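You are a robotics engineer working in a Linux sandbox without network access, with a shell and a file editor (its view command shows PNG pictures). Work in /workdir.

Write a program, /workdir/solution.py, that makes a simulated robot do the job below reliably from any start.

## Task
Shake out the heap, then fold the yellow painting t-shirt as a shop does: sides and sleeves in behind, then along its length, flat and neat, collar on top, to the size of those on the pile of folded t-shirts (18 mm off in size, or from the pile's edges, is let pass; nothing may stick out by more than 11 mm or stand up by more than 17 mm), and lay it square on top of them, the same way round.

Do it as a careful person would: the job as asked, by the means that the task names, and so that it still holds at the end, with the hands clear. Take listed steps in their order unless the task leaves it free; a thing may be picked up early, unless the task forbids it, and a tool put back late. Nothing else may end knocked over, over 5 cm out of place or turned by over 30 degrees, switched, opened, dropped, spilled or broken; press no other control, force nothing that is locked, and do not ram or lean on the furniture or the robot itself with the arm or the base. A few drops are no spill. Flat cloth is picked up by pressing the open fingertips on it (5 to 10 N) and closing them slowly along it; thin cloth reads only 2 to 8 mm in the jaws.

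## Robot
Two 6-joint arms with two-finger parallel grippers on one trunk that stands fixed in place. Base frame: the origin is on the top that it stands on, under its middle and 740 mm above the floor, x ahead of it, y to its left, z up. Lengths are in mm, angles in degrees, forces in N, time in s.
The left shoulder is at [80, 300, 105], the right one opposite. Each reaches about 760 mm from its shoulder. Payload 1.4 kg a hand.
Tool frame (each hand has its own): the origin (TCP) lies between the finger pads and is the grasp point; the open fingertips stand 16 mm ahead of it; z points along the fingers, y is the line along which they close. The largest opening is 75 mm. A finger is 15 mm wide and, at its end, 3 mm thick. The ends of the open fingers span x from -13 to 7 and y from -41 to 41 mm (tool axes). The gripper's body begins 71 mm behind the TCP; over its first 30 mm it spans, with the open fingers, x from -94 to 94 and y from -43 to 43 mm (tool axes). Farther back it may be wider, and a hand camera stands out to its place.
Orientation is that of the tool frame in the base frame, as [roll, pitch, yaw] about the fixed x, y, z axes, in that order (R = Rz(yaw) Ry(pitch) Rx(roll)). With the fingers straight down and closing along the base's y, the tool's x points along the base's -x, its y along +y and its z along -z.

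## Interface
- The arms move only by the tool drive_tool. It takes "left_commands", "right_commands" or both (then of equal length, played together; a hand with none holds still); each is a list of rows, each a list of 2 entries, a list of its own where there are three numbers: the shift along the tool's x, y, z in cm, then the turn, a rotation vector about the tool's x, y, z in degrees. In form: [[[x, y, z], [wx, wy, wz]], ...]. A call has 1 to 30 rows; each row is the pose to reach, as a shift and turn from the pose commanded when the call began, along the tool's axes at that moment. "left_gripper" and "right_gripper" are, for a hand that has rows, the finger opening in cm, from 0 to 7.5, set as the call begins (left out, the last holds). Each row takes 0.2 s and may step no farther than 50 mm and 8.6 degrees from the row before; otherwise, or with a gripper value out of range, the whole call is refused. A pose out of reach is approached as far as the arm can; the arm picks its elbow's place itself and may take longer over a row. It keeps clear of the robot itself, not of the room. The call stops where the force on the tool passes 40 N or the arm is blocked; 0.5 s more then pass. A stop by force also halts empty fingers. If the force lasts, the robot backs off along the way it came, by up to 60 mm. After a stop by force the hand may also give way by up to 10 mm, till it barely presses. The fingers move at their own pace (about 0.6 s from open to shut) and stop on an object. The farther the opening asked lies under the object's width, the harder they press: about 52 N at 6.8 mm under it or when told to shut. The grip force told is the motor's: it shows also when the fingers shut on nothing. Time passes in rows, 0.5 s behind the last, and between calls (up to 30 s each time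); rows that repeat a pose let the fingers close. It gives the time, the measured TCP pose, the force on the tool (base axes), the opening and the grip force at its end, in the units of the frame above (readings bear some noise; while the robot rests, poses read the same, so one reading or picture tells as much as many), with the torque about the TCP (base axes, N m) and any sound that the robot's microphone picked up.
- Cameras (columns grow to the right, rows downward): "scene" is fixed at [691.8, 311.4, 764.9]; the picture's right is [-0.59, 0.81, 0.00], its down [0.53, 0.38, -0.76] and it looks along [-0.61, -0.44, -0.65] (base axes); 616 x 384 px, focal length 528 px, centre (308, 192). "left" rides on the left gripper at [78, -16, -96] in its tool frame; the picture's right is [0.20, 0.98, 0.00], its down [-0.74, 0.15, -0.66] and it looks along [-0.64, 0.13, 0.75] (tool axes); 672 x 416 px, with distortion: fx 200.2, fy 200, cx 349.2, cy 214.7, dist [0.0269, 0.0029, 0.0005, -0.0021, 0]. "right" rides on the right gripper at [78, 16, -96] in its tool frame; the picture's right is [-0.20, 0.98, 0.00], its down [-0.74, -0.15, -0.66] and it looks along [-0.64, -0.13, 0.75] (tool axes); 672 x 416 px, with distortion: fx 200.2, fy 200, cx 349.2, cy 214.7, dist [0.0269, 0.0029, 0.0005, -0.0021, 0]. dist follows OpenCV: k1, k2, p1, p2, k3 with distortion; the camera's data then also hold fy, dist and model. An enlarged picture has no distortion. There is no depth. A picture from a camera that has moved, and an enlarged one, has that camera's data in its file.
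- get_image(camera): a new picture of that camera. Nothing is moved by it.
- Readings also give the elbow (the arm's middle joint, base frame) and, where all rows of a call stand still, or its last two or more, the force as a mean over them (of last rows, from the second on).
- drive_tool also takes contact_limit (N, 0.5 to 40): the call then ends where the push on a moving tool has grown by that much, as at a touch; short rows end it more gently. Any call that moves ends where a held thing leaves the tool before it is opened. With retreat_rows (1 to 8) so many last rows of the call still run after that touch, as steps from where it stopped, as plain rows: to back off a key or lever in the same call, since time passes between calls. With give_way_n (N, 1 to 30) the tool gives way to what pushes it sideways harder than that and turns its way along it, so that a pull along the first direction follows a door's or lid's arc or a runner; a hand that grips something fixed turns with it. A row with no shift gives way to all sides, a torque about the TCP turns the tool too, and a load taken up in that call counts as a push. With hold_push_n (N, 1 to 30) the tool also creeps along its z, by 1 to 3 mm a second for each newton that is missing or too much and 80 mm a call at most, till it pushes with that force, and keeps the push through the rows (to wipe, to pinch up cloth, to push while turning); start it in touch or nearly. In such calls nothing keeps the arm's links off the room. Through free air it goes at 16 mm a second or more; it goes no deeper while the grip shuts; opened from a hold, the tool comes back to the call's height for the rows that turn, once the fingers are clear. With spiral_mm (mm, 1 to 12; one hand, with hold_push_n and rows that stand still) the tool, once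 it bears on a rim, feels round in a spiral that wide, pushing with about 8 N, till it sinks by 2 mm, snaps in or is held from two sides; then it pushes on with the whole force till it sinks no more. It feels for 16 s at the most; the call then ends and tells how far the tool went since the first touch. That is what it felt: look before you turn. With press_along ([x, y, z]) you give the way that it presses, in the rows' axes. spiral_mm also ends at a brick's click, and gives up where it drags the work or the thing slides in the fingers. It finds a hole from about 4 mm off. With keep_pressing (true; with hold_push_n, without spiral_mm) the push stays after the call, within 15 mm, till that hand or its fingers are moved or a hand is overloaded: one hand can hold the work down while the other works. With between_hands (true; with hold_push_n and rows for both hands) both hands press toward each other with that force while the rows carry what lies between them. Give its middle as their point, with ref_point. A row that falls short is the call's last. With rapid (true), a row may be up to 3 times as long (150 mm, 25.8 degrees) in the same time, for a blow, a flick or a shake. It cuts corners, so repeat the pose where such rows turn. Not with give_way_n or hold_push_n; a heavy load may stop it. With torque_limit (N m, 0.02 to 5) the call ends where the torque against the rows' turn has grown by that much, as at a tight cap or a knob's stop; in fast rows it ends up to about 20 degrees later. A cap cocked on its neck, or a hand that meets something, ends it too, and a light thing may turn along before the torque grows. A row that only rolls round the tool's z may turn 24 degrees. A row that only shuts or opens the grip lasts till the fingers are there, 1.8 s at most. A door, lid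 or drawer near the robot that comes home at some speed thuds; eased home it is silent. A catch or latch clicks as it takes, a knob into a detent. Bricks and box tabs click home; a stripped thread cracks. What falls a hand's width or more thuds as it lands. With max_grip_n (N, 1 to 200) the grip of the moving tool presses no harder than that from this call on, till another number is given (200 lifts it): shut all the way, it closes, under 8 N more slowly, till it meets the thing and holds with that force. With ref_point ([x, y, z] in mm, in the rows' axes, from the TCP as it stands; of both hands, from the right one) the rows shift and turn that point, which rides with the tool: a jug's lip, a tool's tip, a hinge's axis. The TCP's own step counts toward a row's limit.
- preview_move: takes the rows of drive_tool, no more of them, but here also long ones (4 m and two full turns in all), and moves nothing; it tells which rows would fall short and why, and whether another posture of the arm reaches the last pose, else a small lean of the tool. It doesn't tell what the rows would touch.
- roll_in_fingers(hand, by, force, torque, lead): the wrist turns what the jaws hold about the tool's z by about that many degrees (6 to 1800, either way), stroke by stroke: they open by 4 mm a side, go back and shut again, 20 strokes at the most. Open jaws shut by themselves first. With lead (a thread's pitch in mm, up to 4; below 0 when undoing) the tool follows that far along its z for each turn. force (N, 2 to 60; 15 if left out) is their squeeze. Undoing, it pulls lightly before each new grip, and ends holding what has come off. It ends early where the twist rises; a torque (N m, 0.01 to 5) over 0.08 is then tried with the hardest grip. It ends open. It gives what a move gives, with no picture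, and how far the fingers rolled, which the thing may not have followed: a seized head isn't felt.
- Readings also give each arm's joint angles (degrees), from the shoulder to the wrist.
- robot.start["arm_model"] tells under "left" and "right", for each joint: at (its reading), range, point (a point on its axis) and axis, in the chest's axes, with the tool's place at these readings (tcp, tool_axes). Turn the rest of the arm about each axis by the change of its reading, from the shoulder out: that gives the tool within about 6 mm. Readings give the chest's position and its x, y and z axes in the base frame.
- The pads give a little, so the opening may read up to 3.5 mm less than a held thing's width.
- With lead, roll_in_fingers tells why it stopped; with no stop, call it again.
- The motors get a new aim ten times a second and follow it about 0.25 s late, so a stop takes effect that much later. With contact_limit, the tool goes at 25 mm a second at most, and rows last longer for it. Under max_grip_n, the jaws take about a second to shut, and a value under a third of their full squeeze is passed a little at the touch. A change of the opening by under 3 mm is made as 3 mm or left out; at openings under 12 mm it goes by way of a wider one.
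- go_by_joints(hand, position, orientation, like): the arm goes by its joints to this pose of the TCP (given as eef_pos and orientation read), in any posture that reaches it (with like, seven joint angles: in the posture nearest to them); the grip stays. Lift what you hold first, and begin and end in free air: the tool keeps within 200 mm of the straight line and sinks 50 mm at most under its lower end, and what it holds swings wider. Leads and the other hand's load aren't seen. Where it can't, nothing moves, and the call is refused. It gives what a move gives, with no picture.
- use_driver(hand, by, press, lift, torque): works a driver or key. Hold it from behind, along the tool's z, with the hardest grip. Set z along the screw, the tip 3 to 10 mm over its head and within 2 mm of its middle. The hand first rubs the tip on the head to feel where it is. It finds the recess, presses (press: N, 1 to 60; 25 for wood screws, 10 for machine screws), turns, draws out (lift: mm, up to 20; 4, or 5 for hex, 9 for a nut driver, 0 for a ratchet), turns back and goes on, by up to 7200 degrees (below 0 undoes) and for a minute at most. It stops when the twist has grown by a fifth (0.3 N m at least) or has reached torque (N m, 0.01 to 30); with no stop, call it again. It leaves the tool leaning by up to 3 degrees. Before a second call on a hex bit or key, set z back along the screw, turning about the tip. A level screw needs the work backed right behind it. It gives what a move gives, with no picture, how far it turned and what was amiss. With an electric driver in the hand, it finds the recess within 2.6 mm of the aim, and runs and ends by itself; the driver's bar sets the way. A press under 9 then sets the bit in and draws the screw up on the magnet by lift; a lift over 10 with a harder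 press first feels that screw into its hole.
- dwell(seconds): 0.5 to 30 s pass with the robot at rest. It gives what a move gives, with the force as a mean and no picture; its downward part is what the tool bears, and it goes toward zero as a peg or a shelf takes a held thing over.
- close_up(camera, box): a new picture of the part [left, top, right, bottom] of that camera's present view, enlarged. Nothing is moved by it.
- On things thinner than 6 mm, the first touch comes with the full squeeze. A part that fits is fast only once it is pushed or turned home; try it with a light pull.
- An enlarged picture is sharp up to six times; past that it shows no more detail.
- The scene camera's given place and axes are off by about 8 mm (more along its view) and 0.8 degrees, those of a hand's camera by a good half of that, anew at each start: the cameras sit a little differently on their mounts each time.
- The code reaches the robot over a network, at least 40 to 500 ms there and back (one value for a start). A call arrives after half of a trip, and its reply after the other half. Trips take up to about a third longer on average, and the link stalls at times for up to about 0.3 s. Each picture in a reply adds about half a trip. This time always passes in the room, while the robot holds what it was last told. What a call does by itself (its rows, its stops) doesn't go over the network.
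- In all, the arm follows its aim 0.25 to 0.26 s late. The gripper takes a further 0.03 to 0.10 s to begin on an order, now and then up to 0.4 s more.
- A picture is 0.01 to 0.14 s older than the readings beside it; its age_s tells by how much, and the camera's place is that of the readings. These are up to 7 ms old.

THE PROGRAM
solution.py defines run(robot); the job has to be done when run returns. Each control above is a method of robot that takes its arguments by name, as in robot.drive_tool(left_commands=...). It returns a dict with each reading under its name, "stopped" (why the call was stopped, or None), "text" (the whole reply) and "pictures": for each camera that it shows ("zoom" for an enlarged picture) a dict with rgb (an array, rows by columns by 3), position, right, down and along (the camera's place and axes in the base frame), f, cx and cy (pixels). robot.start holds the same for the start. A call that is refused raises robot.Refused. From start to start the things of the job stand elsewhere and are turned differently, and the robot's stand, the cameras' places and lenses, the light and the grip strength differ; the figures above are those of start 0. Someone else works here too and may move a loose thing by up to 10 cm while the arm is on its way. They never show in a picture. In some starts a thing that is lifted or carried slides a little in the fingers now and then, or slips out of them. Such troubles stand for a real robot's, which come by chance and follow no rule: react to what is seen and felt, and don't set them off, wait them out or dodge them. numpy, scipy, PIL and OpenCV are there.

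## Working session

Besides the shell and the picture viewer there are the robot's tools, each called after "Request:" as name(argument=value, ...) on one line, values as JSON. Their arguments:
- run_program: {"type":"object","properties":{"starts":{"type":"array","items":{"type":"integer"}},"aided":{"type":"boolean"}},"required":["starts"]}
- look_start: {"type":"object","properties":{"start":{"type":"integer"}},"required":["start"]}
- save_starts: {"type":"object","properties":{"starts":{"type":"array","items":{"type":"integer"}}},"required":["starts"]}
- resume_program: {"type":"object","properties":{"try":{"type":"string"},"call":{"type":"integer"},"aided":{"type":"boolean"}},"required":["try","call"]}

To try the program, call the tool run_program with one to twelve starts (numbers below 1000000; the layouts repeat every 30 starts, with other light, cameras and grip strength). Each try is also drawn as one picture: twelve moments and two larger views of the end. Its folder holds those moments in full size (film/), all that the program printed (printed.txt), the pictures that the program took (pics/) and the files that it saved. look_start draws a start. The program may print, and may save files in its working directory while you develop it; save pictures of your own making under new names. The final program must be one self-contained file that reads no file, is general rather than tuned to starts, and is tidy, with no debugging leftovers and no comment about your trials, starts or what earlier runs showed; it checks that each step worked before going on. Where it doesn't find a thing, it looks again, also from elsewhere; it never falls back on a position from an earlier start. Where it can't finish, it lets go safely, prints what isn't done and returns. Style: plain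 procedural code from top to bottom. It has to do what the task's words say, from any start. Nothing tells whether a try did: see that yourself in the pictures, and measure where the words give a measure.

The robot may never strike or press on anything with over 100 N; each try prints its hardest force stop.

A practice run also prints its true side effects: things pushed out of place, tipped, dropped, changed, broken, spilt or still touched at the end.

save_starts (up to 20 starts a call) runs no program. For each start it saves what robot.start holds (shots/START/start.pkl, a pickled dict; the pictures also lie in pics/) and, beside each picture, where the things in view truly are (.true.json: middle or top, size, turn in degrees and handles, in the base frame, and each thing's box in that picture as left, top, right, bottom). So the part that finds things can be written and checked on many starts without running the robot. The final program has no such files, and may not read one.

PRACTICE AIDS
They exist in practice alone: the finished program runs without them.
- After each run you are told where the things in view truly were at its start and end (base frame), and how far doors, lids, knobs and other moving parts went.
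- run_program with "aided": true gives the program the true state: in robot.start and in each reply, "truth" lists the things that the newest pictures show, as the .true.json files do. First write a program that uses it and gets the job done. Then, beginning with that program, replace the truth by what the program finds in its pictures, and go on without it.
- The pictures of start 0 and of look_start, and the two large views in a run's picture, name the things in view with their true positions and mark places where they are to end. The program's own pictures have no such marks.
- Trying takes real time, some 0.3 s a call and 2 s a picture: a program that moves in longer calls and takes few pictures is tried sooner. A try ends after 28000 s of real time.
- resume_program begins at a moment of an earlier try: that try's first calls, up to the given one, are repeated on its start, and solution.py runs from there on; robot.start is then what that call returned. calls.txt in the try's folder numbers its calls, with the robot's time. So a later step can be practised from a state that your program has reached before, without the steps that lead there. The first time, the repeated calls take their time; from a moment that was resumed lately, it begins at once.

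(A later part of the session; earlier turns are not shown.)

```bash
cd /workdir; cat tools/lib5.py; cat tools/lib6.py
```

```text
# Half of the flat shirt, across and along from the middle of its hem, and its hem corners, cuffs and shoulders.
HALF = np.array([(0, 0), (172, 0), (172, 285), (222, 272), (268, 362), (176, 462), (58, 486), (0, 470)], np.float32)
MARKS = np.array([(172, 0), (-172, 0), (255, 335), (-255, 335), (176, 455), (-176, 455)], float)
# How near a hold by two of these marks (or by any other place, last) comes to a flat shirt.
WORTH = np.array([[0.0, 1.0, 0.5, 0.3, 0.5, 0.3, 0.15],
                  [1.0, 0.0, 0.3, 0.5, 0.3, 0.5, 0.15],
                  [0.5, 0.3, 0.0, 0.7, 0.0, 0.6, 0.2],
                  [0.3, 0.5, 0.7, 0.0, 0.6, 0.0, 0.2],
                  [0.5, 0.3, 0.0, 0.6, 0.0, 0.5, 0.15],
                  [0.3, 0.5, 0.6, 0.0, 0.5, 0.0, 0.15],
                  [0.15, 0.15, 0.2, 0.2, 0.15, 0.15, 0.05]])


def pattern(step, least, most):
    """Places on the flat shirt that lie between least and most from its edge."""
    shape = np.vstack([HALF, HALF[-2:0:-1] * np.float32([-1, 1])])
    grid = np.stack(np.meshgrid(np.arange(-270.0, 271, step), np.arange(0.0, 490, step)), -1).reshape(-1, 2)
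    return grid[[least <= cv2.pointPolygonTest(shape, tuple(p), True) < most for p in grid]]


def hung(points, a, b, span, depth):
    """Where places of the flat shirt come to lie, along and below the line of two grips, when it hangs by a and b."""
    e, length = unit(b - a), np.linalg.norm(b - a)
    along, below = (points - a) @ e, (points - a) @ [-e[1], e[0]]
    beyond = along - np.clip(along, 0, length)
    return np.c_[(along - beyond) * span / length + 0.4 * beyond, depth * np.sqrt(below ** 2 + 0.7 * beyond ** 2)]


def creases(rgb, mask):
    inner = cv2.erode(mask.astype(np.uint8), disc(4))
    return np.minimum(cv2.morphologyEx(np.log(rgb[..., 0] + np.float32(10)), cv2.MORPH_BLACKHAT, disc(3)), 0.3) * inner, inner.astype(np.float32)


def guess_marks(rgb, mask, corners, held):
    """Fits the hanging pattern to a shirt that was laid down from two grips: the likely places of its marks, with weights."""
    start, span = held["left"], np.linalg.norm(held["right"] - held["left"])
    e = unit(held["right"] - start)
    axes = np.array([e, np.sign((mask_points(mask).mean(0) - start) @ [e[1], -e[0]]) * np.array([e[1], -e[0]])])
    grid = np.float32(to_cell(start + np.stack(np.meshgrid(np.arange(-120, 720, 10), np.arange(-10, 550, 10)), -1) @ axes))
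    seen = cv2.remap(mask.astype(np.uint8), grid, None, cv2.INTER_NEAREST)
    seen[0] = 0
    dark, inner = (cv2.GaussianBlur(im, (0, 0), 5) for im in creases(rgb, mask))
    rough = cv2.remap(dark / (inner + 0.05), grid, None, cv2.INTER_LINEAR)
    rough = (rough - rough[seen > 0].mean()) / rough[seen > 0].std() * seen

    def draw(points):
        im = np.zeros(seen.shape, np.uint8)
        im[tuple(np.clip(np.int32(np.round((points + [120, 10]) / 10)), 0, [83, 55]).T[::-1])] = 1
        return cv2.morphologyEx(im, cv2.MORPH_CLOSE, np.ones((3, 3), np.uint8)) > 0

    def distance(im):
        return np.minimum(cv2.distanceTransform(np.uint8(im == 0), cv2.DIST_L2, 3), 6)
    cloth, spots, outside = pattern(10, 2, 999), pattern(27, 4, 40), distance(seen)
    sleeve = np.abs(cloth[:, 0]) > 176
    costs, places = [], []
    for a in spots[spots[:, 0] >= 0]:
        for b in spots[np.abs(np.linalg.norm(spots - a, axis=1) - span) < 62]:
            for depth in (0.7, 0.8, 0.9):
                points, marks = hung(cloth, a, b, span, depth), start + hung(MARKS, a, b, span, depth) @ axes
                body, upper = draw(points[~sleeve]), draw(points[sleeve | (cloth[:, 1] > 330)])
                costs.append(2.5 * outside[body & ~upper].sum() + (outside - 1.2 * rough)[upper].sum() + 1.35 * distance(body | upper)[seen > 0].sum()
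                             + 1.9 * np.minimum(np.linalg.norm(marks[:2, None] - corners, axis=2).min(1), 70).sum()
                             + 0.4 * abs(np.linalg.norm(b - a) - span) + 870 * depth)
                places.append(marks)
    if not costs:
        return np.zeros((0, 6, 2)), np.zeros(0)
    best = np.argsort(costs)[:150]
    weights = np.exp((min(costs) - np.array(costs)[best]) / 100)
    return np.array(places)[best], weights / weights.sum()


def bend_between(edge, a, b):
    """How far the shorter stretch of the outline between two of its places strays from a straight line."""
    i, j = (np.argmin(np.linalg.norm(edge - p, axis=1)) for p in (a, b))
    stretch = min(np.split(np.roll(edge, -i, 0), [(j - i) % len(edge)]), key=len)
    return np.ptp(np.vstack([stretch, a, b]) @ way(heading(b - a) + 90))


def promising_pairs(rgb, mask, held, repeat):
    """Pairs of the outline's corners, the best to lift by first: (corner, corner, chance that they are the hem's).

    The pair that was held last counts only by the share repeat."""
    edge = even(outline(mask))
    corners = edge[corner_indices(edge, 9, 35)]
    hull = cv2.approxPolyDP(cv2.convexHull(edge.astype(np.float32)), 12, True)[:, 0]
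    corners = np.array(list(corners) + [p for p in hull if not any(np.linalg.norm(p - c) < 40 for c in corners)], float)
    gaps = np.linalg.norm(corners[:, None] - corners, axis=2)
    worth, hem = 0.2 * gaps / 500, 0 * gaps
    if len(held) == 2:
        places, weights = guess_marks(rgb, mask, corners, held)
        away = np.linalg.norm(places[:, None] - corners[:, None], axis=3)
        near = np.exp(-(away / 75) ** 2 - (away - away.min(1, keepdims=True)) / 25)
        share = np.concatenate([near, np.full(near.shape[:2] + (1,), 0.12)], 2)
        share /= share.sum(2, keepdims=True)
        worth = 0.3 * worth + np.einsum("k,kia,ab,kjb->ij", weights, share, WORTH, share, optimize=True)
        hem = np.einsum("k,ki,kj->ij", weights, share[..., 0], share[..., 1])
        hem = hem + hem.T
    again = np.array([any(np.linalg.norm(c - p) < 70 for p in held.values()) for c in corners])
    bulk = np.sum(np.linalg.norm(mask_points(mask) - corners[:, None], axis=2) < 50, 1) * CELL ** 2
    sharp = np.clip(1.5 - bulk / 3500, 0.4, 1)
    worth = (worth - hem) * np.outer(sharp, sharp)
    pairs = []
    for i, j in zip(*np.nonzero(np.triu(gaps > 215))):
        a, b, both_again = corners[i], corners[j], again[i] and again[j]
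        straight = abs(gaps[i, j] - 330) < 50 and like_hem(mask, a, b)
        odds = (hem[i, j] + 0.03) ** 1.26 * np.exp(6.1 + 2.3 * straight + 1.3 * both_again - max(gaps[i, j] - 350, 0) / 9
                                                   - min(bend_between(edge, a, b), 100) / 28 - max(bulk[i], bulk[j]) / 740)
        chance = odds / (1 + odds)
        pairs.append(((worth[i, j] * (1 - chance) + chance) * (repeat if both_again else 1), a, b, chance))
    return [pair[1:] for pair in sorted(pairs, key=lambda pair: -pair[0])]


# ---------------------------------------------------------------- shaking out

def shake_by_one(mask, attempt):
    """Shakes the shirt out by a place that stands far out from its middle and was not held last; tells whether it got hold."""
    edge = outline(mask)
    score = np.linalg.norm(edge - mask_points(mask).mean(0), axis=1)
    for held in S["held"].values():
        score -= 1000 * (np.linalg.norm(edge - held, axis=1) < 80)
    for k in np.argsort(-score)[::5]:
        p, jaw = grip_at(mask, edge[k], 24 + 12 * (attempt % 4))
        for h in (HANDS if p[1] > -40 else HANDS[::-1]):
            R = jaws_along(h, p, jaw)
            if can_pinch(h, p, R) is not None:
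                stand_aside(other(h))
                if not pinch({h: (p, R)}, width=46):
                    let_go([h])
                    return False
                hang_out(h)
                return True
    return False


def corner_toward(mask, p, direction, reach):
    """Of the outline near p, the place that stands out farthest in that direction."""
    edge = even(outline(mask))
    return edge[np.argmax(edge @ unit(direction) - 10 * np.maximum(np.linalg.norm(edge - p, axis=1) - reach, 0))]


def grips_on(mask, a, b, hem_chance, either=True):
    """Grips at two corners, the first for the left hand unless either hand may take it."""
    orders = [(a, b)] if not either else [(a, b), (b, a)] if a[1] > b[1] else [(b, a), (a, b)]
    for left, right in orders:
        grips = (hem_chance > 0.3 and hem_grips(mask, left, right)) or two_grips(mask, left, right)
        if grips:
            return grips
    return None


def shift_for(mask, a, b, either):
    """The shortest slide after which the hands can take two corners together: (hand, where to press, shift)."""
    inner, y = mask_points(cv2.erode(mask.astype(np.uint8), disc(12))), mask_points(mask)[:, 1]
    shifts = sorted((np.array([dx, dy]) for dx in (0, -35, -70) for dy in (0, -45, 45, -90, 90, -135, 135, -180, 180)),
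                    key=lambda shift: np.linalg.norm(shift * [3, 1]))
    for shift in shifts[1:] if len(inner) else []:
        if (shift[1] > 0 and y.max() + shift[1] > S["pile_edge"] - 15) or (shift[1] < 0 and y.min() + shift[1] < -420):
            continue
        if two_grips(mask, a, b, shift) or (either and two_grips(mask, b, a, shift)):
            shift = shift + 20 * unit(shift)
            for p in inner[np.argsort(np.linalg.norm(inner - (a + b) / 2 - 150 * unit(shift), axis=1))[:3000:150]]:
                h = "left" if p[1] + shift[1] / 2 > 0 else "right"
                if all(can_pinch(h, q, jaws_along(h, p + shift, 0)) is not None for q in (p, p + shift)):
                    return h, p, shift
    return None


def take_pair(mask, a, b, hem_chance, either=True):
    """Grips at two corners, if need be after sliding the shirt to where the hands have room; gives its outline as well."""
    for attempt in range(3):
        grips = grips_on(mask, a, b, hem_chance, either)
        plan = not grips and attempt < 2 and shift_for(mask, a, b, either)
        if not plan:
            return mask, grips
        h, p, shift = plan
        log("shift", p.round(), shift.round())  #dev
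        stand_aside(other(h))
        slide(h, p, shift)
        S["held"] = {hand: place + shift for hand, place in S["held"].items()}
        middle = (a + b) / 2
        outward = unit(middle - mask_points(mask).mean(0))
        mask = look()[1]
        a, b = (corner_toward(mask, c + shift, outward + unit(c - middle), 60) for c in (a, b))


def lies_from_hem(mask, frame):
    """Tells whether the shirt lies drawn out from its hem, as wide as its body and with straight sides."""
    u, v = in_frame(even(outline(mask), 2), frame)
    widths = [side_at(u, v, 1, at) + side_at(u, v, -1, at) for at in (60, 120, 180)]
    return 145 < frame[2] < 182 and v.max() > 340 and np.ptp(widths) < 56


def flaw_of(rgb, mask, frame):
    """How far the shirt is from lying flat with both sleeves out; under 1 it is fit to be folded."""
    u, v = in_frame(cells(), frame)
    halves = [np.ptp(u[mask & (np.abs(v - at) < 5)]) / 2 for at in (60, 120, 180, 220)]
    sleeves = [(s * u[mask & (v > 230)]).max() - frame[2] for s in (1, -1)]
    short = min(458, 572 - frame[0][0]) - v[mask].max()
    dark, inner = creases(rgb, mask)
    rough = 100 * np.mean(dark[(inner > 0) & (np.abs(u) < 140) & (v > 40) & (v < 400)] > 0.07)
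    flaws = [(174 - min(halves)) / 12, (max(halves[:3]) - 176) / 10, 1.1 * (min(sleeves) < 22), 9 * (max(sleeves) < 15), short / 13, rough / 1.1, abs(heading(frame[1][1])) / 10]
    log("flaws", np.int32(halves), np.int32(sleeves), "x0", round(frame[0][0]), round(v[mask].max()), round(rough, 1), round(heading(frame[1][1])), np.round(flaws, 1))  #dev
    return max(flaws)


def cuffs(mask, frame):
    edge = even(outline(mask))
    u, v = in_frame(edge, frame)
    return [edge[np.argmax(side * u + 0.35 * v - 1000 * ((v < 250) | (edge[:, 0] > 535)))] for side in (1, -1)]


def flatten(laid):
    """Shakes the shirt out until it lies flat on its front, its hem toward the robot; gives its outline and frame."""
    tries, fumbles, last_flaw = 0, 0, 0
    while time_used() < 1:
        S["name"] = laid  #dev
        for poses in (OVERVIEW, CLOSE, LEFTWARD):
            rgb, mask = look(poses)
            if area(mask) > 5000:
                break
        else:
            return None
        grips, hem_chance, by = None, 0, "corners"
        frame = shirt_frame(mask, S["held"]["left"], S["held"]["right"]) if laid == "in" else None
        if frame and lies_from_hem(mask, frame):
            tries = 0
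            log("paint", paint_area(rgb, mask))  #dev
            if paint_area(rgb, mask) > 120:
                # Hung by one side and then by the hem, it comes to lie on its other face.
                corner, by = corner_toward(mask, S["held"]["left"], frame[1][0] - frame[1][1], 60), "side"
                places = [frame[0] + [frame[2] + 10, at] @ frame[1] for at in (340, 370, 300, 260)]
                for place in places:
                    grips = grips or two_grips(mask, corner, place)
                if not grips:
                    mask, grips = take_pair(mask, corner, places[0], 0, False)
            else:
                flaw = flaw_of(rgb, mask, frame)
                if flaw < 1 + 0.15 * min(S["polished"], 4):
                    return mask, frame
                S["polished"] += 1
                twisted = flaw >= 9 and last_flaw >= 9
                if not twisted and S["polished"] % 5:
                    (mask, grips), by = take_pair(mask, *cuffs(mask, frame), 0), "top"
                last_flaw = 0 if twisted else flaw
        elif laid == "side":
            far, hem_chance = S["held"]["left"], 1
            mask, grips = take_pair(mask, corner_toward(mask, far - [290, 0], [-1, 0.8], 110), corner_toward(mask, far, [1, 1], 60), 1, False)
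        elif laid == "top":
            points, hem_chance = mask_points(mask), 0.6
            mask, grips = take_pair(mask, *[corner_toward(mask, points.mean(0), [-1, 0.7 * s], 400) for s in (1, -1)], hem_chance)
        elif laid != "heap" and area(mask) > 30000:
            for n, (a, b, hem_chance) in enumerate(promising_pairs(rgb, mask, S["held"], 0.6 if tries < 4 else 0.2)[:12]):
                if n == 0 and tries > (9 if hem_chance > 0.3 else 6):
                    break
                if n == 0 and len(S["held"]) == 2:
                    mask, grips = take_pair(mask, a, b, hem_chance)
                else:
                    grips = grips_on(mask, a, b, hem_chance)
                if grips:
                    break
        tries += 1
        if not grips:
            fumbles = 0 if shake_by_one(mask, fumbles) else fumbles + 1
            laid, tries = "heap" if fumbles else "one", 0
            continue
        log("grips", round(hem_chance, 2), {h: (np.int32(g[0]).tolist(), round(g[1])) for h, g in grips.items()})  #dev
        result = spread_out(grips, hem_chance, by)
        if result != "missed":
            laid = by if result == "out" else result
    return None
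```

```bash
cd /workdir; sed -n 1,290p tools/lib7.py
```

```text
# ---------------------------------------------------------------- folding

HEM_X = 62
FOLDED = np.array([105, 120])  # half the size that a shirt of this pattern folds to
RED_SHRINKS, YELLOW_GROWS = 5, 2  # how blur and shade shift the edges of the two colours in the pictures of the pile


def turn_over(h, p, jaw, shift):
    """Pinches the cloth's edge at p and turns it over in an arc that ends shift farther on."""
    yaw = hand_yaw(h, p + shift / 2, jaw)
    start = upright(h, p, yaw)
    if not pinch({h: (p, start)}, width=34):
        let_go([h])
        return False
    onward, radius = unit(shift), np.linalg.norm(shift) / 2
    end = easy_lean(h, np.r_[p + shift, 16], yaw, -25 * onward)
    arc = [{h: (np.r_[p + shift * (1 - np.cos(a)) / 2, 16 * a / np.pi + 0.75 * radius * np.sin(a)], between((p, start), (p, end), a / np.pi)[1])}
           for a in np.linspace(0, np.pi, 9)[1:]]
    arrived = move(*arc, step=25, swing=7, tag="arc")
    if not arrived:
        let_go([h])
        return True
    still([h], 1, grip=24, tag="open")
    move({h: (np.r_[p + shift + 28 * onward, 22], end)}, {h: (np.r_[p + shift + 40 * onward, 90], end)}, step=35, tag="off")
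    return True


def flip_in(h, frame, out, at, fold, rise=0):
    """Turns the edge that lies at (out, at) inward over a fold that far from the shirt's middle."""
    origin, (across, along) = frame[:2]
    outward = across if h == "left" else -across
    stand_aside(other(h))
    for bite in (6, 13, 20):
        log("flip", h, "out", round(out), "at", round(at), "fold", round(fold), "bite", bite)  #dev
        if turn_over(h, origin + (out - bite) * outward + at * along, heading(across), 2 * (fold - out + bite) * outward + rise * along):
            return True
    return False


def centre_line(mask, frame):
    """The frame from the hem along the middle of the waist, the cuffs and the collar, and the length up to the collar's points."""
    edge = even(outline(mask), 2)
    u, v = in_frame(edge, frame)
    hem, middle = np.median(v[(np.abs(u) < 60) & (v < 200)]), 0
    for _ in range(2):
        collar = [np.argmax(v - 1000 * (np.abs(u - middle - s * 58) > 42)) for s in (1, -1)]
        middle = u[collar].mean()
    at = [hem + 80, hem + 220, hem + 350, v[collar].mean()]
    sides = np.array([[side_at(u, v, s, place, reach) for s in (1, -1)] for place, reach in zip(at, (6, 6, 80))])
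    middles = np.r_[sides @ [0.5, -0.5] * (sides.sum(1) < [228, 290, 999]), middle]
    slope, offset = np.polyfit(at, middles, 1)
    return frame[0] + [offset + slope * hem, hem] @ frame[1], axes_along(heading(frame[1][1] + slope * frame[1][0])), at[-1] - hem


def fold_body(mask, frame, half_width):
    """Turns in the body's sides and draws the shirt clear of the table's edge; gives the new outline and frame, and whether it went well."""
    u, v = in_frame(even(outline(mask), 2), frame)
    for h, s in zip(HANDS, (1, -1)):
        out = side_at(u, v, s, 45)
        flip_in(h, frame, out, 45, half_width - 5 + 0.4 * (170 - out))
    origin, axes = frame[:2]
    h = "right" if origin[1] > -20 else "left"
    stand_aside(other(h))
    slide(h, origin + 70 * axes[1], (HEM_X - origin[0]) * axes[1])
    for attempt in range(2):
        S["name"] = "body"  #dev
        mask = look(z=8)[1]
        frame = centre_line(mask, frame)
        u, v = in_frame(even(outline(mask), 2), frame)
        out = {h: (side_at(u, v, s, 65, 65), s) for h, s in zip(HANDS, (1, -1))}
        sprung = [h for h in HANDS if out[h][0] > half_width + 14]
        log("body", np.int32(frame[0]), round(heading(frame[1][1])), "len", round(frame[2]), [[round(side_at(u, v, s, at)) for at in range(10, 260, 40)] for s in (1, -1)], sprung)  #dev
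        if frame[2] < 445 - 3 * S["polished"] or (sprung and attempt):
            return mask, frame, False
        if not sprung:
            return mask, frame, True
        for h in sprung:
            at = np.clip(v[np.argmax(out[h][1] * u - 1000 * (v > 110))], 35, 90)
            flip_in(h, frame, side_at(u, v, out[h][1], at), at, half_width - 8)


def fold_sleeves(mask, frame, half_width):
    """Turns in both sleeves, the second so as to make up the width; gives the new outline."""
    fold = half_width
    for h, s in zip(HANDS, (1, -1)):
        for attempt in range(2):
            edge = even(outline(mask), 2)
            u, v = in_frame(edge, frame)
            k = np.argmax(np.where((v > 250) & (v < 430) & (edge[:, 0] < 532), s * u + 0.2 * (v - 330), -999))
            if s * u[k] < 150:
                break
            flip_in(h, frame, s * u[k], v[k], fold + 4, np.clip(360 - v[k], 12, 25))
            S["name"] = "sleeve" if h == "left" else "sides"  #dev
            mask = look(OVERVIEW if h == "left" else CLOSE, 13)[1]
        u, v = in_frame(even(outline(mask), 2), frame)
        reached = [side_at(u, v, s, at) for at in range(240, 421, 30)]
        log("sleeve", h, round(fold), np.int32(reached))  #dev
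        fold = np.clip(2 * half_width - np.mean(reached), half_width - 7, half_width + 7)
    return mask


def standing_out(mask, box):
    """How far the outline stands out over the box's sides and over its ends."""
    return np.abs(in_frame(outline(mask), box)).max(1) - box[2]


def upper_box(mask, frame):
    """The box round that half of the narrowed shirt which comes to lie on top."""
    return fit_box(mask & (in_frame(cells(), frame)[1] > 205))


def shoulder_grips(mask, box):
    centre, axes, half = box
    u, v = in_frame(even(outline(mask), 2), box)
    at = min(half[1] - 45, 525 - centre[0])
    grips = {h: (centre + [s * (side_at(u, v, s, at) - 8), at] @ axes, heading(axes[0])) for h, s in zip(HANDS, (1, -1))}
    return grips if hand_turns(grips) else None


def fold_length(mask, box, wanted):
    """Takes the narrowed shirt by its shoulders, draws it up and away, and lays the collar end back over the hem."""
    centre, (across, along), half = box
    u, v = in_frame(even(outline(mask), 2), box)
    hem = np.median(v[(np.abs(u) < 60) & (v < -150)])
    apart = np.clip(half[0] - 17, 78, 92)
    lower = hem + np.arange(30, 241, 30)
    slope, offset = np.polyfit(lower, [(side_at(u, v, 1, at) - side_at(u, v, -1, at)) / 2 for at in lower], 1)

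    def hands(x, z, lean, run=(1, 0)):
        """Both hands on the shoulders, leaning apart so that they have room; run is the way that the cloth runs into them.

        Once the shoulders are lifted, the hands keep to the middle line of the half that stays on the table."""
        lifted = 1 - max(run[0], 0)
        start, (side, ahead) = centre + lifted * offset * across, axes_along(heading(along + lifted * slope * across))
        middle = start + (x - start[0]) / ahead[0] * ahead
        return {h: (np.r_[middle + s * apart * side + s * skew * run[0] * ahead, z + s * skew * run[1]],
                    leaning(heading(ahead) - 90 * s, lean * ahead - 26 * s * side)) for h, s in zip(HANDS, (1, -1))}

    def shoulder(s):
        """Where along the shirt a pinch takes the turned-in sleeve along with the shoulder."""
        corner = np.argmax(s * u + 0.6 * v)
        return min(side_at(v, u, 1, s * apart, 5) - 12, v[corner] - 0.4 * max(s * u[corner] - apart, 0) - 3)
    for bite in (0, 8, 16):
        left, right = shoulder(1) - bite, shoulder(-1) - bite
        held, skew = (left + right) / 2, (left - right) / 2
        x = (centre + held * along)[0]
        if len(pinch({h: (p[:2], R) for h, (p, R) in hands(x, 0, 0).items()}, 2, 40)) == 2:
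            break
        let_go(HANDS)
    else:
        return False
    top, reach, end = wanted - 12, 585, 285
    log("length", round(half[1] - hem), "top", round(top), "held", round(held - hem), "skew", round(skew), "end", round(end), "lower", round(offset), round(np.degrees(slope), 1))  #dev
    ok = move(hands(x + 3, 40, 8), hands(reach - 15, 130, 20, (0.5, 0.8)), hands(reach, top, 28, (0, 1)), step=28, hold=1, tag="raise")
    ok = ok and move(hands(end + top - 15, top, 28, (0, 1)), hands(end + 0.65 * top, 0.8 * top, 28, (-0.4, 0.9)),
                     hands(end + 0.3 * top, 0.45 * top, 28, (-0.9, 0.4)), hands(end + 9, 55, 28, (-1, 0)), hands(end - 6, 28, 28, (-1, 0)), step=28, tag="over")
    if not ok:
        let_go(HANDS)
        return False
    still(HANDS, 1, grip=24, tag="open")
    move(hands(end - 34, 30, 25), hands(end - 38, 100, 15), step=35, tag="off")
    return True


# ---------------------------------------------------------------- the pile

def photo_from(place, points, weights):
    """A picture from the left hand with its camera at that place, turned so as to see the points as well as it can."""
    pic = S["mount"]
    angles = np.stack(np.meshgrid(np.arange(-20, 61, 10), np.arange(114, 155, 8), np.arange(-130, -59, 10)), -1).reshape(-1, 3)
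    R = Rot.from_euler("ZYZ", angles, degrees=True).as_matrix()
    q, margin = ik("left", place - R @ pic["position"], R)
    u, v = project(pic, (points - place) @ R + pic["position"])
    hidden = cv2.dilate(np.pad(pic["blocked"][1:-1, 1:-1], 1, constant_values=True).astype(np.uint8), disc(12))
    seen = hidden[np.clip(v, 0, 415).astype(int), np.clip(u, 0, 671).astype(int)] == 0
    score = (seen - np.hypot(u - pic["cx"], v - pic["cy"]) / 1500) @ weights / weights.sum() - 10 * (margin < 5) - 10 * (np.abs(q[:, 0] + 20) > 50)
    swing_to({"left": q[np.argmax(score)]}, grip=75, hold=2, tag="pile")
    return photo("left")


def pile_photos(box):
    """Two pictures from right above opposite corners of the pile, so that each of its sides is seen edge-on."""
    centre, axes, half = box
    steps = np.stack(np.meshgrid(*[np.linspace(-1, 1, 7)] * 2), -1).reshape(-1, 2)
    points = np.c_[centre + (steps * (half + 20)) @ axes, np.full(len(steps), PILE_TOP)]
    places = [centre + s * (half - 5) @ axes for s in (-1, 1)]
    while base_distance("left", places[0]) < 195:
        places[0] = places[0] + 5 * axes[1]
    return [photo_from(np.r_[p, 400], points, 0.25 + ((s * steps).max(1) > 0.6)) for p, s in zip(places, (-1, 1))]


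def footprint(pics, is_it, z):
    """The outline of a thing of one colour whose underside lies at that height."""
    yes, no = np.zeros(SHAPE, bool), np.zeros(SHAPE, bool)
    for pic in pics:
        rgb, free = plan_view(pic, z)
        own = fill(cv2.morphologyEx(np.uint8(is_it(rgb.astype(float)) & free), cv2.MORPH_CLOSE, disc(2)))
        yes, no = yes | own, no | (free & ~own)
    mask = fill(yes & ~no)
    if not mask.any():
        return mask
    hull = cv2.fillConvexPoly(np.zeros(SHAPE, np.uint8), cv2.convexHull(np.int32(np.argwhere(mask)[:, ::-1])), 1)
    return fill((hull > 0) & ~no)


def corner_reach(mask, box):
    """How far the outline reaches, across and along, near each of the box's corners."""
    u, v = in_frame(even(outline(mask), 2), box)
    return np.array([(side_at(u, v, su, sv * (box[2][1] - 48), 14), side_at(v, u, sv, su * (box[2][0] - 45), 14)) for su, sv in CORNERS])


CORNERS = np.array([(1, 1), (-1, 1), (1, -1), (-1, -1)])


def find_pile():
    """Measures the top shirt of the pile, first where it was seen last, else all over the table's left half."""
    stand_aside("right")
    boxes = [S["pile"]] if "pile" in S else []
    boxes += [(np.array([340., y]), axes_along(0), np.array([110., 120])) for y in (400, 560, 250)]
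    for attempt in range(6):
        if not boxes:
            break
        box = boxes.pop(0)
        pics = pile_photos(box)
        mask = footprint(pics, is_red, PILE_TOP - 12)
        if area(mask) < 8000:
            continue
        found = fit_box(mask)
        dev_pile(pics, found)  #dev
        if np.linalg.norm(found[0] - box[0]) < 30 and area(mask) > 35000:
            S.update(pile=found, pile_seen_from=box, pile_reach=corner_reach(mask, found) + RED_SHRINKS)
            S["half"] = (found[2] + RED_SHRINKS + 2 * FOLDED) / 3
            S["pile_edge"] = found[0][1] - found[2] @ np.abs(found[1][:, 1])
            return True
        boxes.insert(0, (found[0], found[1], box[2]))
    return False


# ---------------------------------------------------------------- laying it on the pile

GRIP_AT = -38  # the folded shirt is carried by its sides, this far along from its middle


def skew_of(h):
    """How far from square the hand comes at the shirt's side, so that over the pile the arms have room and reach."""
    angle = heading(S["pile"][1][1])
    return np.clip(25 - angle, 10, 35) if h == "left" else np.clip(6 - 1.2 * angle, -15, 30)


def edge_hold(h, p, outward, lean):
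    """The hand with its jaws round an edge, leaning outward by lean, or as near to that as its arm can at p."""
    for s in np.linspace(0, 1, 21):
        if h == "left":
            back, tilt = way(heading(outward) + skew_of(h)), lean * (1 - s)
        else:
            back, tilt = way(heading(outward) + skew_of(h) - 40 * s), lean + min(1.5 * s, 1) * (86 - lean) * (base_distance(h, p) > 560)
        R = leaning(heading(back) + (90 if h == "right" else -90), -tilt * back)
        if ik(h, p - TIP * R[:, 2], tool_error(h, joints(h)).T @ R)[1] > 8:
            break
    return R


def scoop(mask, box):
    """Slips one finger of each hand under a side of the folded shirt and shuts the jaws on all its layers."""
    centre, axes, _ = box
    u, v = in_frame(even(outline(mask), 2), box)
    floor, lean, width, depth = dict.fromkeys(HANDS, 9), 55, 42, 28

    def at(out, z, opening=width):
        stations = {}
        for h, s in zip(HANDS, (1, -1)):
            lower_tip = np.r_[centre + [s * (side_at(u, v, s, GRIP_AT, 15) + out), GRIP_AT] @ axes, z + floor[h]]
            R = edge_hold(h, lower_tip, s * axes[0], lean)
            stations[h] = (lower_tip + (opening / 2 + 2) * R[:, 1] * np.sign(R[2, 1]), R)
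        return stations
    if not swing_to(at(14, 60), grip=width, hold=1, tag="over"):
        return False
    make_up_for_drift(HANDS)
    for heights in [(25, 9, 2, -3, -7)] + 3 * [(-3, -5, -7)]:
        step_through(*[at(14, z) for z in heights], tag="feel")
        above = {h: fingertips(h)[2] - at(14, 0)[h][0][2] for h in HANDS}
        floor = {h: floor[h] + above[h] for h in HANDS}
        log("floor", {h: round(floor[h], 1) for h in HANDS})  #dev
        if min(above.values()) > -3.5 and not S["last"]["stopped"]:
            break
    for attempt in range(3 if max(floor.values()) < 16 else 0):
        if step_through(at(14, 4), *[at(out, 3) for out in np.linspace(6, -depth, 6)], tag="scoop"):
            snap("scooped", box)  #dev
```

```bash
cd /workdir; sed -n 290,560p tools/lib7.py; cat tools/dev.py
```

```text
            snap("scooped", box)  #dev
            step_through(*[at(-depth, 1, opening) for opening in np.linspace(width, 12, 6)[1:]], grip=0, max_grip_n=45, tag="shut")
            if all(3.5 < S["last"][h + "_opening"] < 30 for h in HANDS):
                return True
            step_through(at(-depth, 5), grip=width, tag="open")
            break
        # A fingertip that presses on the table sticks there, so that hand comes in higher.
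        floor = {h: floor[h] + 2 * (h in str(S["last"]["stopped"])) for h in HANDS}
        step_through(at(14, 6), tag="back")
    step_through(at(14, 6), at(14, 70), grip=width, tag="back")
    return False


def carry(box):
    """Lifts the folded shirt over the pile and lays it down there, from its fold toward its collar."""
    centre, axes, _ = S["pile"]
    places = {h: in_frame(fingertips(h), box) for h in HANDS}
    log("carry", {h: p.round().tolist() for h, p in places.items()}, "size", 2 * box[2].round())  #dev

    def at(share, z, beyond, back=0):
        frame = axes_along(heading(box[1][1]) + share * (heading(axes[1]) - heading(box[1][1])))
        middle = box[0] + share * (centre - box[0])
        stations = {}
        for h, s, lean in zip(HANDS, (1, -1), (55, 55 + 13 * share)):
            p = middle + (places[h] + [3 * s, beyond]) @ frame + back * way(heading(s * frame[0]) + skew_of(h))
            R = edge_hold(h, np.r_[p, z], s * frame[0], lean)
            # The flatter a hand lies, the sooner its thick lower finger would rest on the pile.
            stations[h] = (np.r_[p, max(z, min(z, 68) + 1.1 * (np.degrees(np.arccos(min(-R[2, 2], 1))) - 67))], R)
        return stations
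    far = 115
    while far > 65 and base_distance("right", at(1, 198, far)["right"][0]) > 766:
        far -= 5
    legs = [([at(0, 60, 0), at(0.05, 130, 10), at(0.2, 198, 30)], 28),
            ([at(share, 198, 30 + (far - 30) * share) for share in np.linspace(0.3, 1, 8)], 30),
            ([at(1, 176, far), at(1, 155, min(far, 82)), at(1, 125, 52), at(1, 95, 30), at(1, 70, 19), at(1, 58, 16)], 15),
            ([at(1, 57, 0)], 8)]
    for stations, step in legs:
        move(*stations, step=step, tag="carry")
        snap("carry", S["pile"])  #dev
        if not all(holds(h) for h in HANDS):
            return False
        make_up_for_drift(HANDS)
    log("placed", {h: (in_frame(fingertips(h), S["pile"]) - places[h]).round().tolist() for h in HANDS}, "far", far)  #dev
    # The right hand holds the shirt in place while the left, which stands steeper, draws out.
    for h in HANDS:
        step_through(*[{h: at(1, z, 0)[h]} for z in (61, 65)], grip=26, tag="open")
        move(*[{h: at(1, z, 0, back)[h]} for z, back in ((69, 13), (82, 40), (135, 55))], step=25, tag="off")
    stand_aside("right")
    return True


def look_on_pile():
    """The outline of the shirt on the pile, and by how much it reaches past the pile near each corner."""
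    pics = pile_photos(S["pile_seen_from"])
    mask = footprint(pics, is_yellow, PILE_TOP + 6)
    with_pile = footprint(pics, lambda rgb: is_yellow(rgb) | is_red(rgb), PILE_TOP)
    expected = np.all(np.abs(in_frame(cells(), S["pile"])) < S["pile"][2][:, None, None] + 22, 0)
    pile_moved = area(with_pile & ~expected & (cv2.dilate(np.uint8(mask), disc(5)) == 0)) > 1000
    log("beside", area(with_pile & ~expected & (cv2.dilate(np.uint8(mask), disc(5)) == 0)))  #dev
    errors = np.full((4, 2), -999) if pile_moved or area(mask) < 5000 else corner_reach(mask, S["pile"]) - YELLOW_GROWS - S["pile_reach"]
    dev_on_pile(pics, mask, errors)  #dev
    return mask, errors


def needs_of(errors):
    """How far each corner has to go outward, across and along, for the shirt to lie in the middle of the pile."""
    return np.c_[errors[[1, 0, 3, 2], 0] - errors[:, 0], errors[[2, 3, 0, 1], 1] - errors[:, 1]] / 2


def draw_out(mask, errors):
    """Draws the shirt outward, across or along, by the corners that lie farthest inside the pile's edges."""
    centre, axes, half = S["pile"]
    places, needs = in_frame(even(outline(mask), 2), S["pile"]), needs_of(errors)
    k = np.argmax(needs.max(0))
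    for signs, need in zip(CORNERS, needs[:, k]):
        if need > 5:
            beside, outward = signs[1 - k] * (half[1 - k] - 42), signs[k] * axes[k]
            p = centre + beside * axes[1 - k] + (side_at(places[k], places[1 - k], signs[k], beside, 14) - 16) * outward
            R = jaws_along("left", p, heading(outward))
            log("draw", signs, k, round(need))  #dev
            if pinch({"left": (p, R)}, 3, 34):
                step_through(*[{"left": (np.r_[p + share * (need + 5) * outward, PILE_TOP + 10], R)} for share in (0, 0.35, 0.7, 1, 1)], tag="draw")
            let_go(["left"], 26)


def pat(box):
    """Presses the folded shirt down, row by row from its fold to its shoulders."""
    centre, axes, half = box
    places = [((-1) ** k * u, v) for k, v in enumerate(np.linspace(1, -0.8, 6)) for u in np.linspace(-1, 1, 3 + k % 2)]
    for k, p in enumerate(centre + (places * (half - [42, 24])) @ axes):
        R = jaws_along("left", p, heading(axes[0]))
        if k == 0:
            swing_to({"left": (np.r_[p, PILE_TOP + 85], R)}, grip=40, tag="over")
        step_through(*[{"left": (np.r_[p, PILE_TOP + z], R)} for z in (58, 58, 28, 12, 5, 3, 3, 22, 58)], tag="pat")
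        tr()  #dev


def side_photo():
    """An enlarged picture across the top of the pile, from the right hand lying level beside it."""
    centre, axes, half = S["pile"]
    p, R = np.r_[centre + [-35, -280], 98], leaning(168, 84 * way(78))
    swing_to({"right": (p + [0, 0, 100], R)}, grip=75, tag="side")
    move({"right": (p, R)}, hold=2, tag="side")
    whole = photo("right")
    u, v = project(whole, np.array([np.r_[corner, z] for corner in centre + (CORNERS * (half + 25)) @ axes for z in (0, 125)]))
    box = np.clip([u.min(), v.min(), u.max(), v.max()], 0, [672, 416] * 2).astype(int).tolist()
    pic = correct("right", prepare("right", S["robot"].close_up(camera="right", box=box)["pictures"]["zoom"]), False)
    dev_side(whole, pic)  #dev
    move({"right": (p + [0, -40, 100], R)}, tag="side")
    stand_aside("right")
    return pic


def standing_up(pic):
    """How far a part of the shirt stands up over the rest, seen from the side; endless where a part hangs down the pile."""
    centre, axes, _ = S["pile"]
    along, z = np.meshgrid(np.arange(-170, 170), np.arange(150, -40, -1))
    rgb = cv2.remap(pic["rgb"], *project(pic, np.dstack([centre - 30 * axes[0] + along[..., None] * axes[1], z])), cv2.INTER_LINEAR).astype(float)
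    r, g, b = np.moveaxis(cv2.blur(rgb, (3, 3)) + 3, -1, 0)
    red, yellow = fill((g < 0.62 * r) & (b > 0.6 * g) & (r > 35)), is_yellow(rgb)
    if min(red.sum(), yellow.sum()) < 300:
        return 0
    # Seen so flatly, the cloth's top shines paler than its sides.
    cloth = yellow | ((b < 0.72 * g) & (g > 0.62 * r) & (g > 0.65 * np.median(g[yellow])))
    cloth = fill(cv2.morphologyEx(np.uint8(cloth), cv2.MORPH_OPEN, np.ones((11, 3), np.uint8)))
    top = np.where(cloth, z, -99).max(0)
    return np.inf if z[cloth].min() < np.percentile(z[red], 5) - 2 else top.max() - np.median(top[cloth.any(0)])


def misfit_on_pile():
    """Pats the shirt flat and gives how far it then is from lying square and neat on the pile; under 1 is fine."""
    S["name"] = "laid"  #dev
    mask, errors = look_on_pile()
    for attempt in range(3):
        if not 11 < np.abs(errors).max() < 48 or needs_of(errors).max() < 7.5:
            break
        draw_out(mask, errors)
        S["name"] = "drawn"  #dev
        mask, errors = look_on_pile()
    if np.abs(errors).max() < 32:
        pat(fit_box(mask))
        S["name"] = "patted"  #dev
        mask, errors = look_on_pile()
    if np.abs(errors).max() >= 32:
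        return np.inf
    box, up = fit_box(mask), standing_up(side_photo())
    edges = np.sort([errors[::2, 0], errors[1::2, 0], errors[:2, 1], errors[2:, 1]]) @ [0.25, 0.75]
    size = 2 * (box[2] - YELLOW_GROWS - S["half"] - 1)
    log("FIT edges", edges.round(), "size", size.round(), "out", standing_out(mask, box).round(), "up", up)  #dev
    return max(np.abs(edges).max() / 20, np.abs(errors).max() / 28, np.abs(size).max() / 18, standing_out(mask, box).max() / 13.5, up / 22)


def take_off():
    """Takes the shirt off the pile again by a shoulder and lays it out on the table."""
    stand_aside("right")
    inner = mask_points(cv2.erode(np.uint8(look_on_pile()[0]), disc(17)))
    if len(inner):
        p = inner[np.argmin(np.linalg.norm(inner - S["pile"][0] + S["pile"][2] @ S["pile"][1], axis=1))]
        R = jaws_along("left", p, 0)
        for z in (4, 0):
            if pinch({"left": (p, R)}, z):
                move({"left": (np.r_[p, 300], R)}, tag="up")
                hang_out("left")
                return
            let_go(["left"])


# ---------------------------------------------------------------- the job

def lay_anew(grips):
    """Shakes the folds out again by grips on the shirt's top, and tells how it then lies."""
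    laid = spread_out(grips, 0, "top") if grips else "heap"
    return "top" if laid == "out" else laid


def fold(mask, frame, leeway):
    """Folds the flat shirt; tells how it then lies, "folded" if all went well."""
    half = S["half"]
    mask, frame, ok = fold_body(mask, frame, half[0])
    if not ok:
        S["polished"] += 1
        return lay_anew(take_pair(mask, *cuffs(mask, frame), 0)[1])
    mask = fold_sleeves(mask, frame, half[0] - 4)
    box = upper_box(mask, frame)
    log("STRIP", np.int32(box[0]), round(heading(box[1][1])), np.int32(2 * box[2]), standing_out(mask, box).round())  #dev
    if abs(2 * box[2][0] + 8 - 2 * half[0]) > 19 * leeway or standing_out(mask, box)[0] > 28 * leeway:
        return lay_anew(shoulder_grips(mask, box))
    return "folded" if fold_length(mask, box, 2 * half[1]) else "heap"


def flap_length(rgb, mask, box):
    """How far a dark line runs along the folded shirt's top near a side, as where a sleeve has slid out from under it."""
    dark = cv2.morphologyEx(np.log(rgb[..., :2] + np.float32(10)), cv2.MORPH_BLACKHAT, np.ones((1, 7), np.uint8)).min(-1)
    u, v = in_frame(cells(), box)
    line = (dark > 0.11) & (cv2.erode(np.uint8(mask), np.ones((1, 23), np.uint8)) > 0) & (np.abs(v) < 95)
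    return max(CELL * (line & (s * u > 35)).any(1).sum() for s in (1, -1))


def lay_on_pile(leeway):
    """Checks the folded shirt and carries it onto the pile; tells whether it got there."""
    if not find_pile():
        return False
    for attempt in range(3):
        S["name"] = "length"  #dev
        rgb, mask = look(CLOSE, 15)
        box = fit_box(mask)
        log("PACKET", np.int32(box[0]), round(heading(box[1][1])), np.int32(2 * box[2]), standing_out(mask, box).round(), paint_area(rgb, mask))  #dev
        S["held"] = dict(zip(HANDS, box[0] + (CORNERS[:2] * box[2]) @ box[1]))
        log("   ends", (corner_reach(mask, box)[::2, 0] + corner_reach(mask, box)[1::2, 0]).round())  #dev
        log("   flap", flap_length(rgb, mask, box))  #dev
        size = 2 * (box[2] - S["half"]) + [5, -3]
        if max(np.abs(size).max() / 19, standing_out(mask, box).max() / 15, flap_length(rgb, mask, box) / 58) > leeway:
            return False
        if scoop(mask, box):
            return carry(box)
    return False


def put_down():
    """Lays whatever the hands still hold out on the table and lets go."""
    settle(HANDS)
    holding = [h for h in HANDS if holds(h) and S["last"][h + "_finger_force"] > 5]
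    if holding:
        let_go([other(holding[0])])
        hang_out(holding[0])
    else:
        let_go(HANDS)


def run(robot):
    begin(robot)
    set_up_cameras()
    if not find_pile():
        print("Not done: the pile of folded t-shirts was not found.")
        return
    laid, undone = "heap", "the t-shirt is not yet folded and on the pile"
    while undone and time_used() < 1:
        try:
            flat = flatten(laid)
            if not flat:
                break
            leeway = 1 + 0.35 * time_used()
            laid = fold(*flat, leeway)
            if laid != "folded":
                continue
            laid, S["held"], S["polished"] = "heap", {}, 0
            if not lay_on_pile(leeway):
                put_down()
                continue
            misfit = misfit_on_pile()
            log("RESULT", misfit, S["last"]["clock"])  #dev
            # While there is time to begin anew, only a shirt that lies well within the limits is left.
            if misfit < min(0.62 + 0.45 * time_used(), 1):
                undone = None
            elif time_used() > 0.87:
                undone = "the t-shirt lies on the pile, but not as neat and square as asked"
                break
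            else:
                take_off()
                laid = "one"
        except (robot.Refused, ValueError, TypeError, IndexError):
            import traceback  #dev
            log(traceback.format_exc())  #dev
            put_down()
            laid = "heap"
    swing_to(OVERVIEW, grip=75, tag="end")
    print(f"Not done: {undone}." if undone else "Done: the t-shirt lies folded on the pile.")
    log("END", undone, S["last"]["clock"], time.strftime("%X"))  #dev


import time, pickle, os


def log(*a):
    with open("log.txt", "a") as f:
        print(*a, file=f)


def start_no():
    return int(os.getcwd().split("start")[-1].split("_")[0])


def dev_begin(robot):
    S.update(t0=time.time(), name="x")
    if "arm_model" not in robot.start:
        robot.start["arm_model"] = pickle.load(open("/workdir/shots/%d/start.pkl" % (start_no() % 30), "rb"))["arm_model"]


def show(tag=""):
    r = S["last"]
    s = "%s t=%.1f/%.0f" % (tag, r["clock"], time.time() - S["t0"])
    for h in HANDS:
        p, R = pose(h)
        if np.abs(p - S.get("p" + h, 0)).max() > .8 or abs(r[h + "_opening"] - S.get("o" + h, 0)) > .8:
            s += " | %s %s e%s/%.0f tilt%.0f F%s o%.1f g%.0f" % (h[0], p.round().astype(int), (S["cmd"][h][0] - p).round().astype(int), np.degrees(np.linalg.norm(rotvec(S["cmd"][h][1].T @ R))), np.degrees(np.arccos(-R[2, 2])), np.round(r[h + "_ft_force"]).astype(int), r[h + "_opening"], r[h + "_finger_force"])
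        S["p" + h], S["o" + h] = p, r[h + "_opening"]
    s += " c%.0f" % clearance({h: joints(h) for h in HANDS})
    log(s, "STOP " + str(r["stopped"]) if r["stopped"] else "")
    extra = [l for l in r["text"].splitlines() if not l.startswith(("stops so far", "left_", "right_", "left joints", "right joints", "clock", "chest", "truth"))]
    if extra:
        log("     NOTE", " ".join(extra)[:300])


def truth(name="yellow"):
    t = [x for x in S["last"].get("truth") or [] if name in x["name"]]
    return t[0] if t else None


def tr():
    t = truth()
    if t is not None:
        log("   T", np.int32(t["own_corners"]).tolist(), np.int32(t["neck"]).tolist(), t["lies_open"], t["top_z"])


def keep(name, thing):
    S["n"] = S.get("n", 0) + 1
    pickle.dump(thing, open("%02d_%s.pkl" % (S["n"], name), "wb"))


def zoom_at(pic, box, z=15):
    h = pic["cam"]
    x, y = np.meshgrid(box[:2], box[2:])
    u, v = project(pic, np.c_[x.ravel(), y.ravel(), [z] * 4])
    rect = [int(max(u.min(), 0)), int(max(v.min(), 0)), int(min(u.max(), 672)), int(min(v.max(), 416))]
    return correct(h, prepare(h, S["robot"].close_up(camera=h, box=rect)["pictures"]["zoom"]), False)


def dev_look(pics, z):
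    name = S["name"]
    rgb, mask = merge(pics, z)
    keep(name, (pics, S["last"].get("truth"), dict(S["held"])))
    if name in ("sides", "length") and hasattr(S["robot"], "__dict__") and not S.get("dry"):
        box = (50, 580, -190, 110) if name == "sides" else (180, 520, -200, 120)
        pickle.dump(([zoom_at(p, box) for p in pics], box, z, pics), open("%02d_st_%s.pkl" % (S["n"], name), "wb"))
    cv2.imwrite("%02d_%s.png" % (S["n"], name), rgb[20:350, 150:550, ::-1])
    log("VIEW", S["n"], name, "area %.2f" % (area(mask) / 175000), "t", S["last"]["clock"])
    tr()


def dev_pile(pics, box):
    t = truth("red")
    keep("pile", (pics, S["last"].get("truth"), box))
    log("PILE", box[0].round(), round(heading(box[1][1]), 1), 2 * box[2].round(1), "true", t and (t["centre"], t["yaw"] - 90))


def dev_on_pile(pics, mask, errors):
    keep(S["name"], (pics, S["last"].get("truth"), S["pile"], S["pile_reach"]))
    c = S["pile"][0]
    rgb, free = plan_view(pics[0], 58)
    box = (c + (CORNERS[[0, 1, 3, 2]] * S["pile"][2]) @ S["pile"][1])
    cv2.polylines(rgb, [np.int32(np.round(to_cell(box)))], True, (0, 0, 255), 1)
    if area(mask) > 5000:
        cv2.polylines(rgb, [np.int32(to_cell(outline(mask)))], True, (255, 255, 255), 1)
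        b = fit_box(mask)
        log("ONPILE", S["name"], np.int32(errors).tolist(), "size", np.int32(2 * b[2]), "off", np.int32(in_frame(b[0], S["pile"])), round(heading(b[1][1]) - heading(S["pile"][1][1]), 1), "out", standing_out(mask, b).round())
    cv2.imwrite("%02d_%s.png" % (S["n"], S["name"]), cv2.getRectSubPix(rgb[..., ::-1].copy(), (220, 181), tuple(map(float, to_cell(c)))))
    tr()
    t, r = truth(), truth("red")
    if t and r:
        log("   TC", np.int32(in_frame(np.array(t["corners"]), (np.array(r["centre"][:2]), axes_along(r["yaw"] - 90))).T).tolist(), "red", r["centre"], r["yaw"] - 90, "top", t["top_z"])


def snap(name, box):
    if not S.get("dry"):
        pics = [photo(h) for h in HANDS]
        S["k"] = S.get("k", 0) + 1
        cv2.imwrite("snap%d_%s.jpg" % (S["k"], name), np.hstack([p["rgb"] for p in pics])[..., ::-1])
        pickle.dump((pics, S["last"].get("truth"), box, {h: fingertips(h) for h in HANDS}), open("snap%d_%s.pk" % (S["k"], name), "wb"))


def dev_side(whole, pic):
    keep("level", (whole, pic, S["last"].get("truth"), S["pile"]))
    cv2.imwrite("side%02d.jpg" % S["n"], pic["rgb"][..., ::-1])
```

```bash
cd /workdir; cat tools/brief.py; python3 tools/brief.py 034 150 163 166 2>&1 | cut -c1-220 | head -150
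```

```text
import sys,glob,re
for d in sorted(glob.glob('/workdir/runs/%s_start*'%sys.argv[1]),key=lambda d:int(d.split('start')[1])):
    if sys.argv[2:] and d.split('start')[1] not in sys.argv[2:]: continue
    o=[]
    for l in open(d+'/log.txt'):
        w=l.split()
        if not w: continue
        if w[0]=='VIEW': o.append('| %s:%s %s'%(w[1],w[2],w[4][1:]) + (' @%d'%float(w[6]) if w[2] in('in','length') else ''))
        elif w[0]=='grips': o.append('h'+w[1])
        elif w[0]=='half': o.append('w'+w[1])
        elif w[0]=='shift': o.append('SH')
        elif w[0]=='paint' and w[1]!='hidden' and float(w[1])>120: o.append('PAINT')
        elif w[0]=='flaws': o.append('f'+re.sub(r'\s+',' ',l[l.rindex('['):].strip()).replace('[ ','['))
        elif w[0] in('STRIP','PACKET'): o.append(w[0]+re.sub(r'\s+',' ',' '.join(re.findall(r'\[[^\]]*\]',l)[1:])))
        elif w[0]=='RESULT': o.append('RESULT %.2f @%d'%(float(w[1]),float(w[2])))
        elif 'STOP' in l: o.append('STOP(%s)'%w[0])
        elif w[0]=='Traceback': o.append('TRACE')
    print('==',d.split('start')[1],' '.join(o))
== 150 | 2:heap .14 | 3:one .25 h0.03 w173 | 4:corners .53 h0.97 w162 | 5:in .83 @92 PAINT h0 w208 | 6:side .73 SH | 7:side .74 SH | 8:side .77 h1 w145 | 9:in .74 @181 f[1.7 -1.9 0. 0. 3. 3. 0.2] h0 w263 | 10:top .63 h0.
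== 163 | 3:heap .14 | 4:one .20 h0.02 w186 | 5:corners .48 h0.6 w155 | 6:in .82 @92 PAINT h0 | 7:in .82 @108 PAINT h0 w173 | 8:side .62 SH | 9:side .66 SH | 10:side .69 h1 w154 | 11:in .66 @194 f[2. -2.2 1.1 0. 2.3 3.3 0
== 166 | 3:heap .15 | 4:one .27 h0.03 w208 | 5:corners .43 h0.38 w231 | 6:corners .72 SH | 7:corners .64 SH | 8:corners .53 h0.31 w169 | 9:in .73 @169 h0.53 w171 | 10:in .69 @199 h0.5 w153 | 11:in .76 @232 PAINT h0 w186 
```

```bash
cd /workdir; cat /tmp/lv4.py; python3 /tmp/lv4.py 034; ls runs | tail -14
```

```text
import sys,glob,cv2,numpy as np,pickle
sys.path.insert(0,'/workdir/tools');import fake
M=fake.load();ims=[]
src=open('/workdir/solution.py').read()
i=src.index('def standing_up');j=src.index('def misfit_on_pile')
exec(src[i:j].replace('    return np.inf if','    S["dbg"]=(rgb,red,cloth,z[cloth].min()-np.percentile(z[red], 5))\n    return np.inf if'),M.__dict__)
for f in sorted(glob.glob('/workdir/runs/%s_*/*_level.pkl'%sys.argv[1])):
    whole,pic,truth,pile=pickle.load(open(f,'rb'))
    t=[x for x in truth or [] if 'yellow' in x['name']]
    M.S['pile']=pile
    a=M.standing_up(pic)
    rgb,red,cloth,low=M.S['dbg']
    print(f[14:30],t and t[0]['top_z'],'zoom',a,low)
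    im=np.uint8(rgb[...,::-1]).copy();im[red&~(cv2.erode(np.uint8(red),M.disc(1))>0)]=(0,0,255);im[cloth&~(cv2.erode(np.uint8(cloth),M.disc(1))>0)]=255
    im=cv2.resize(im,None,fx=1.5,fy=1.5);cv2.putText(im,f[23:30]+' %s %s'%(t and t[0]['top_z'],a),(5,20),0,.7,(0,0,255),2)
    ims.append(im)
ims+=[0*ims[0]]*(-len(ims)%3)
cv2.imwrite('/workdir/view/a.png',np.vstack([np.hstack(ims[i:i+3]) for i in range(0,len(ims),3)]))
034_start153/27_ 77.0 zoom 5.0 19.0
034_start156/20_ 74.0 zoom 5.0 11.0
034_start160/20_ 77.0 zoom 5.0 15.0
034_start162/21_ 79.0 zoom 8.0 11.0
034_start163/35_ 73.0 zoom inf -13.0
034_start165/36_ 72.0 zoom 4.0 15.0
034_start166/25_ 74.0 zoom 5.0 19.0
034_start167/28_ 75.0 zoom 4.0 14.0
034_start169/20_ 89.0 zoom inf -23.0
034_start172/32_ 72.0 zoom 5.0 18.0
033_start141
033_start144
034_start150
034_start153
034_start156
034_start158
034_start160
034_start162
034_start163
034_start165
034_start166
034_start167
034_start169
034_start172
```

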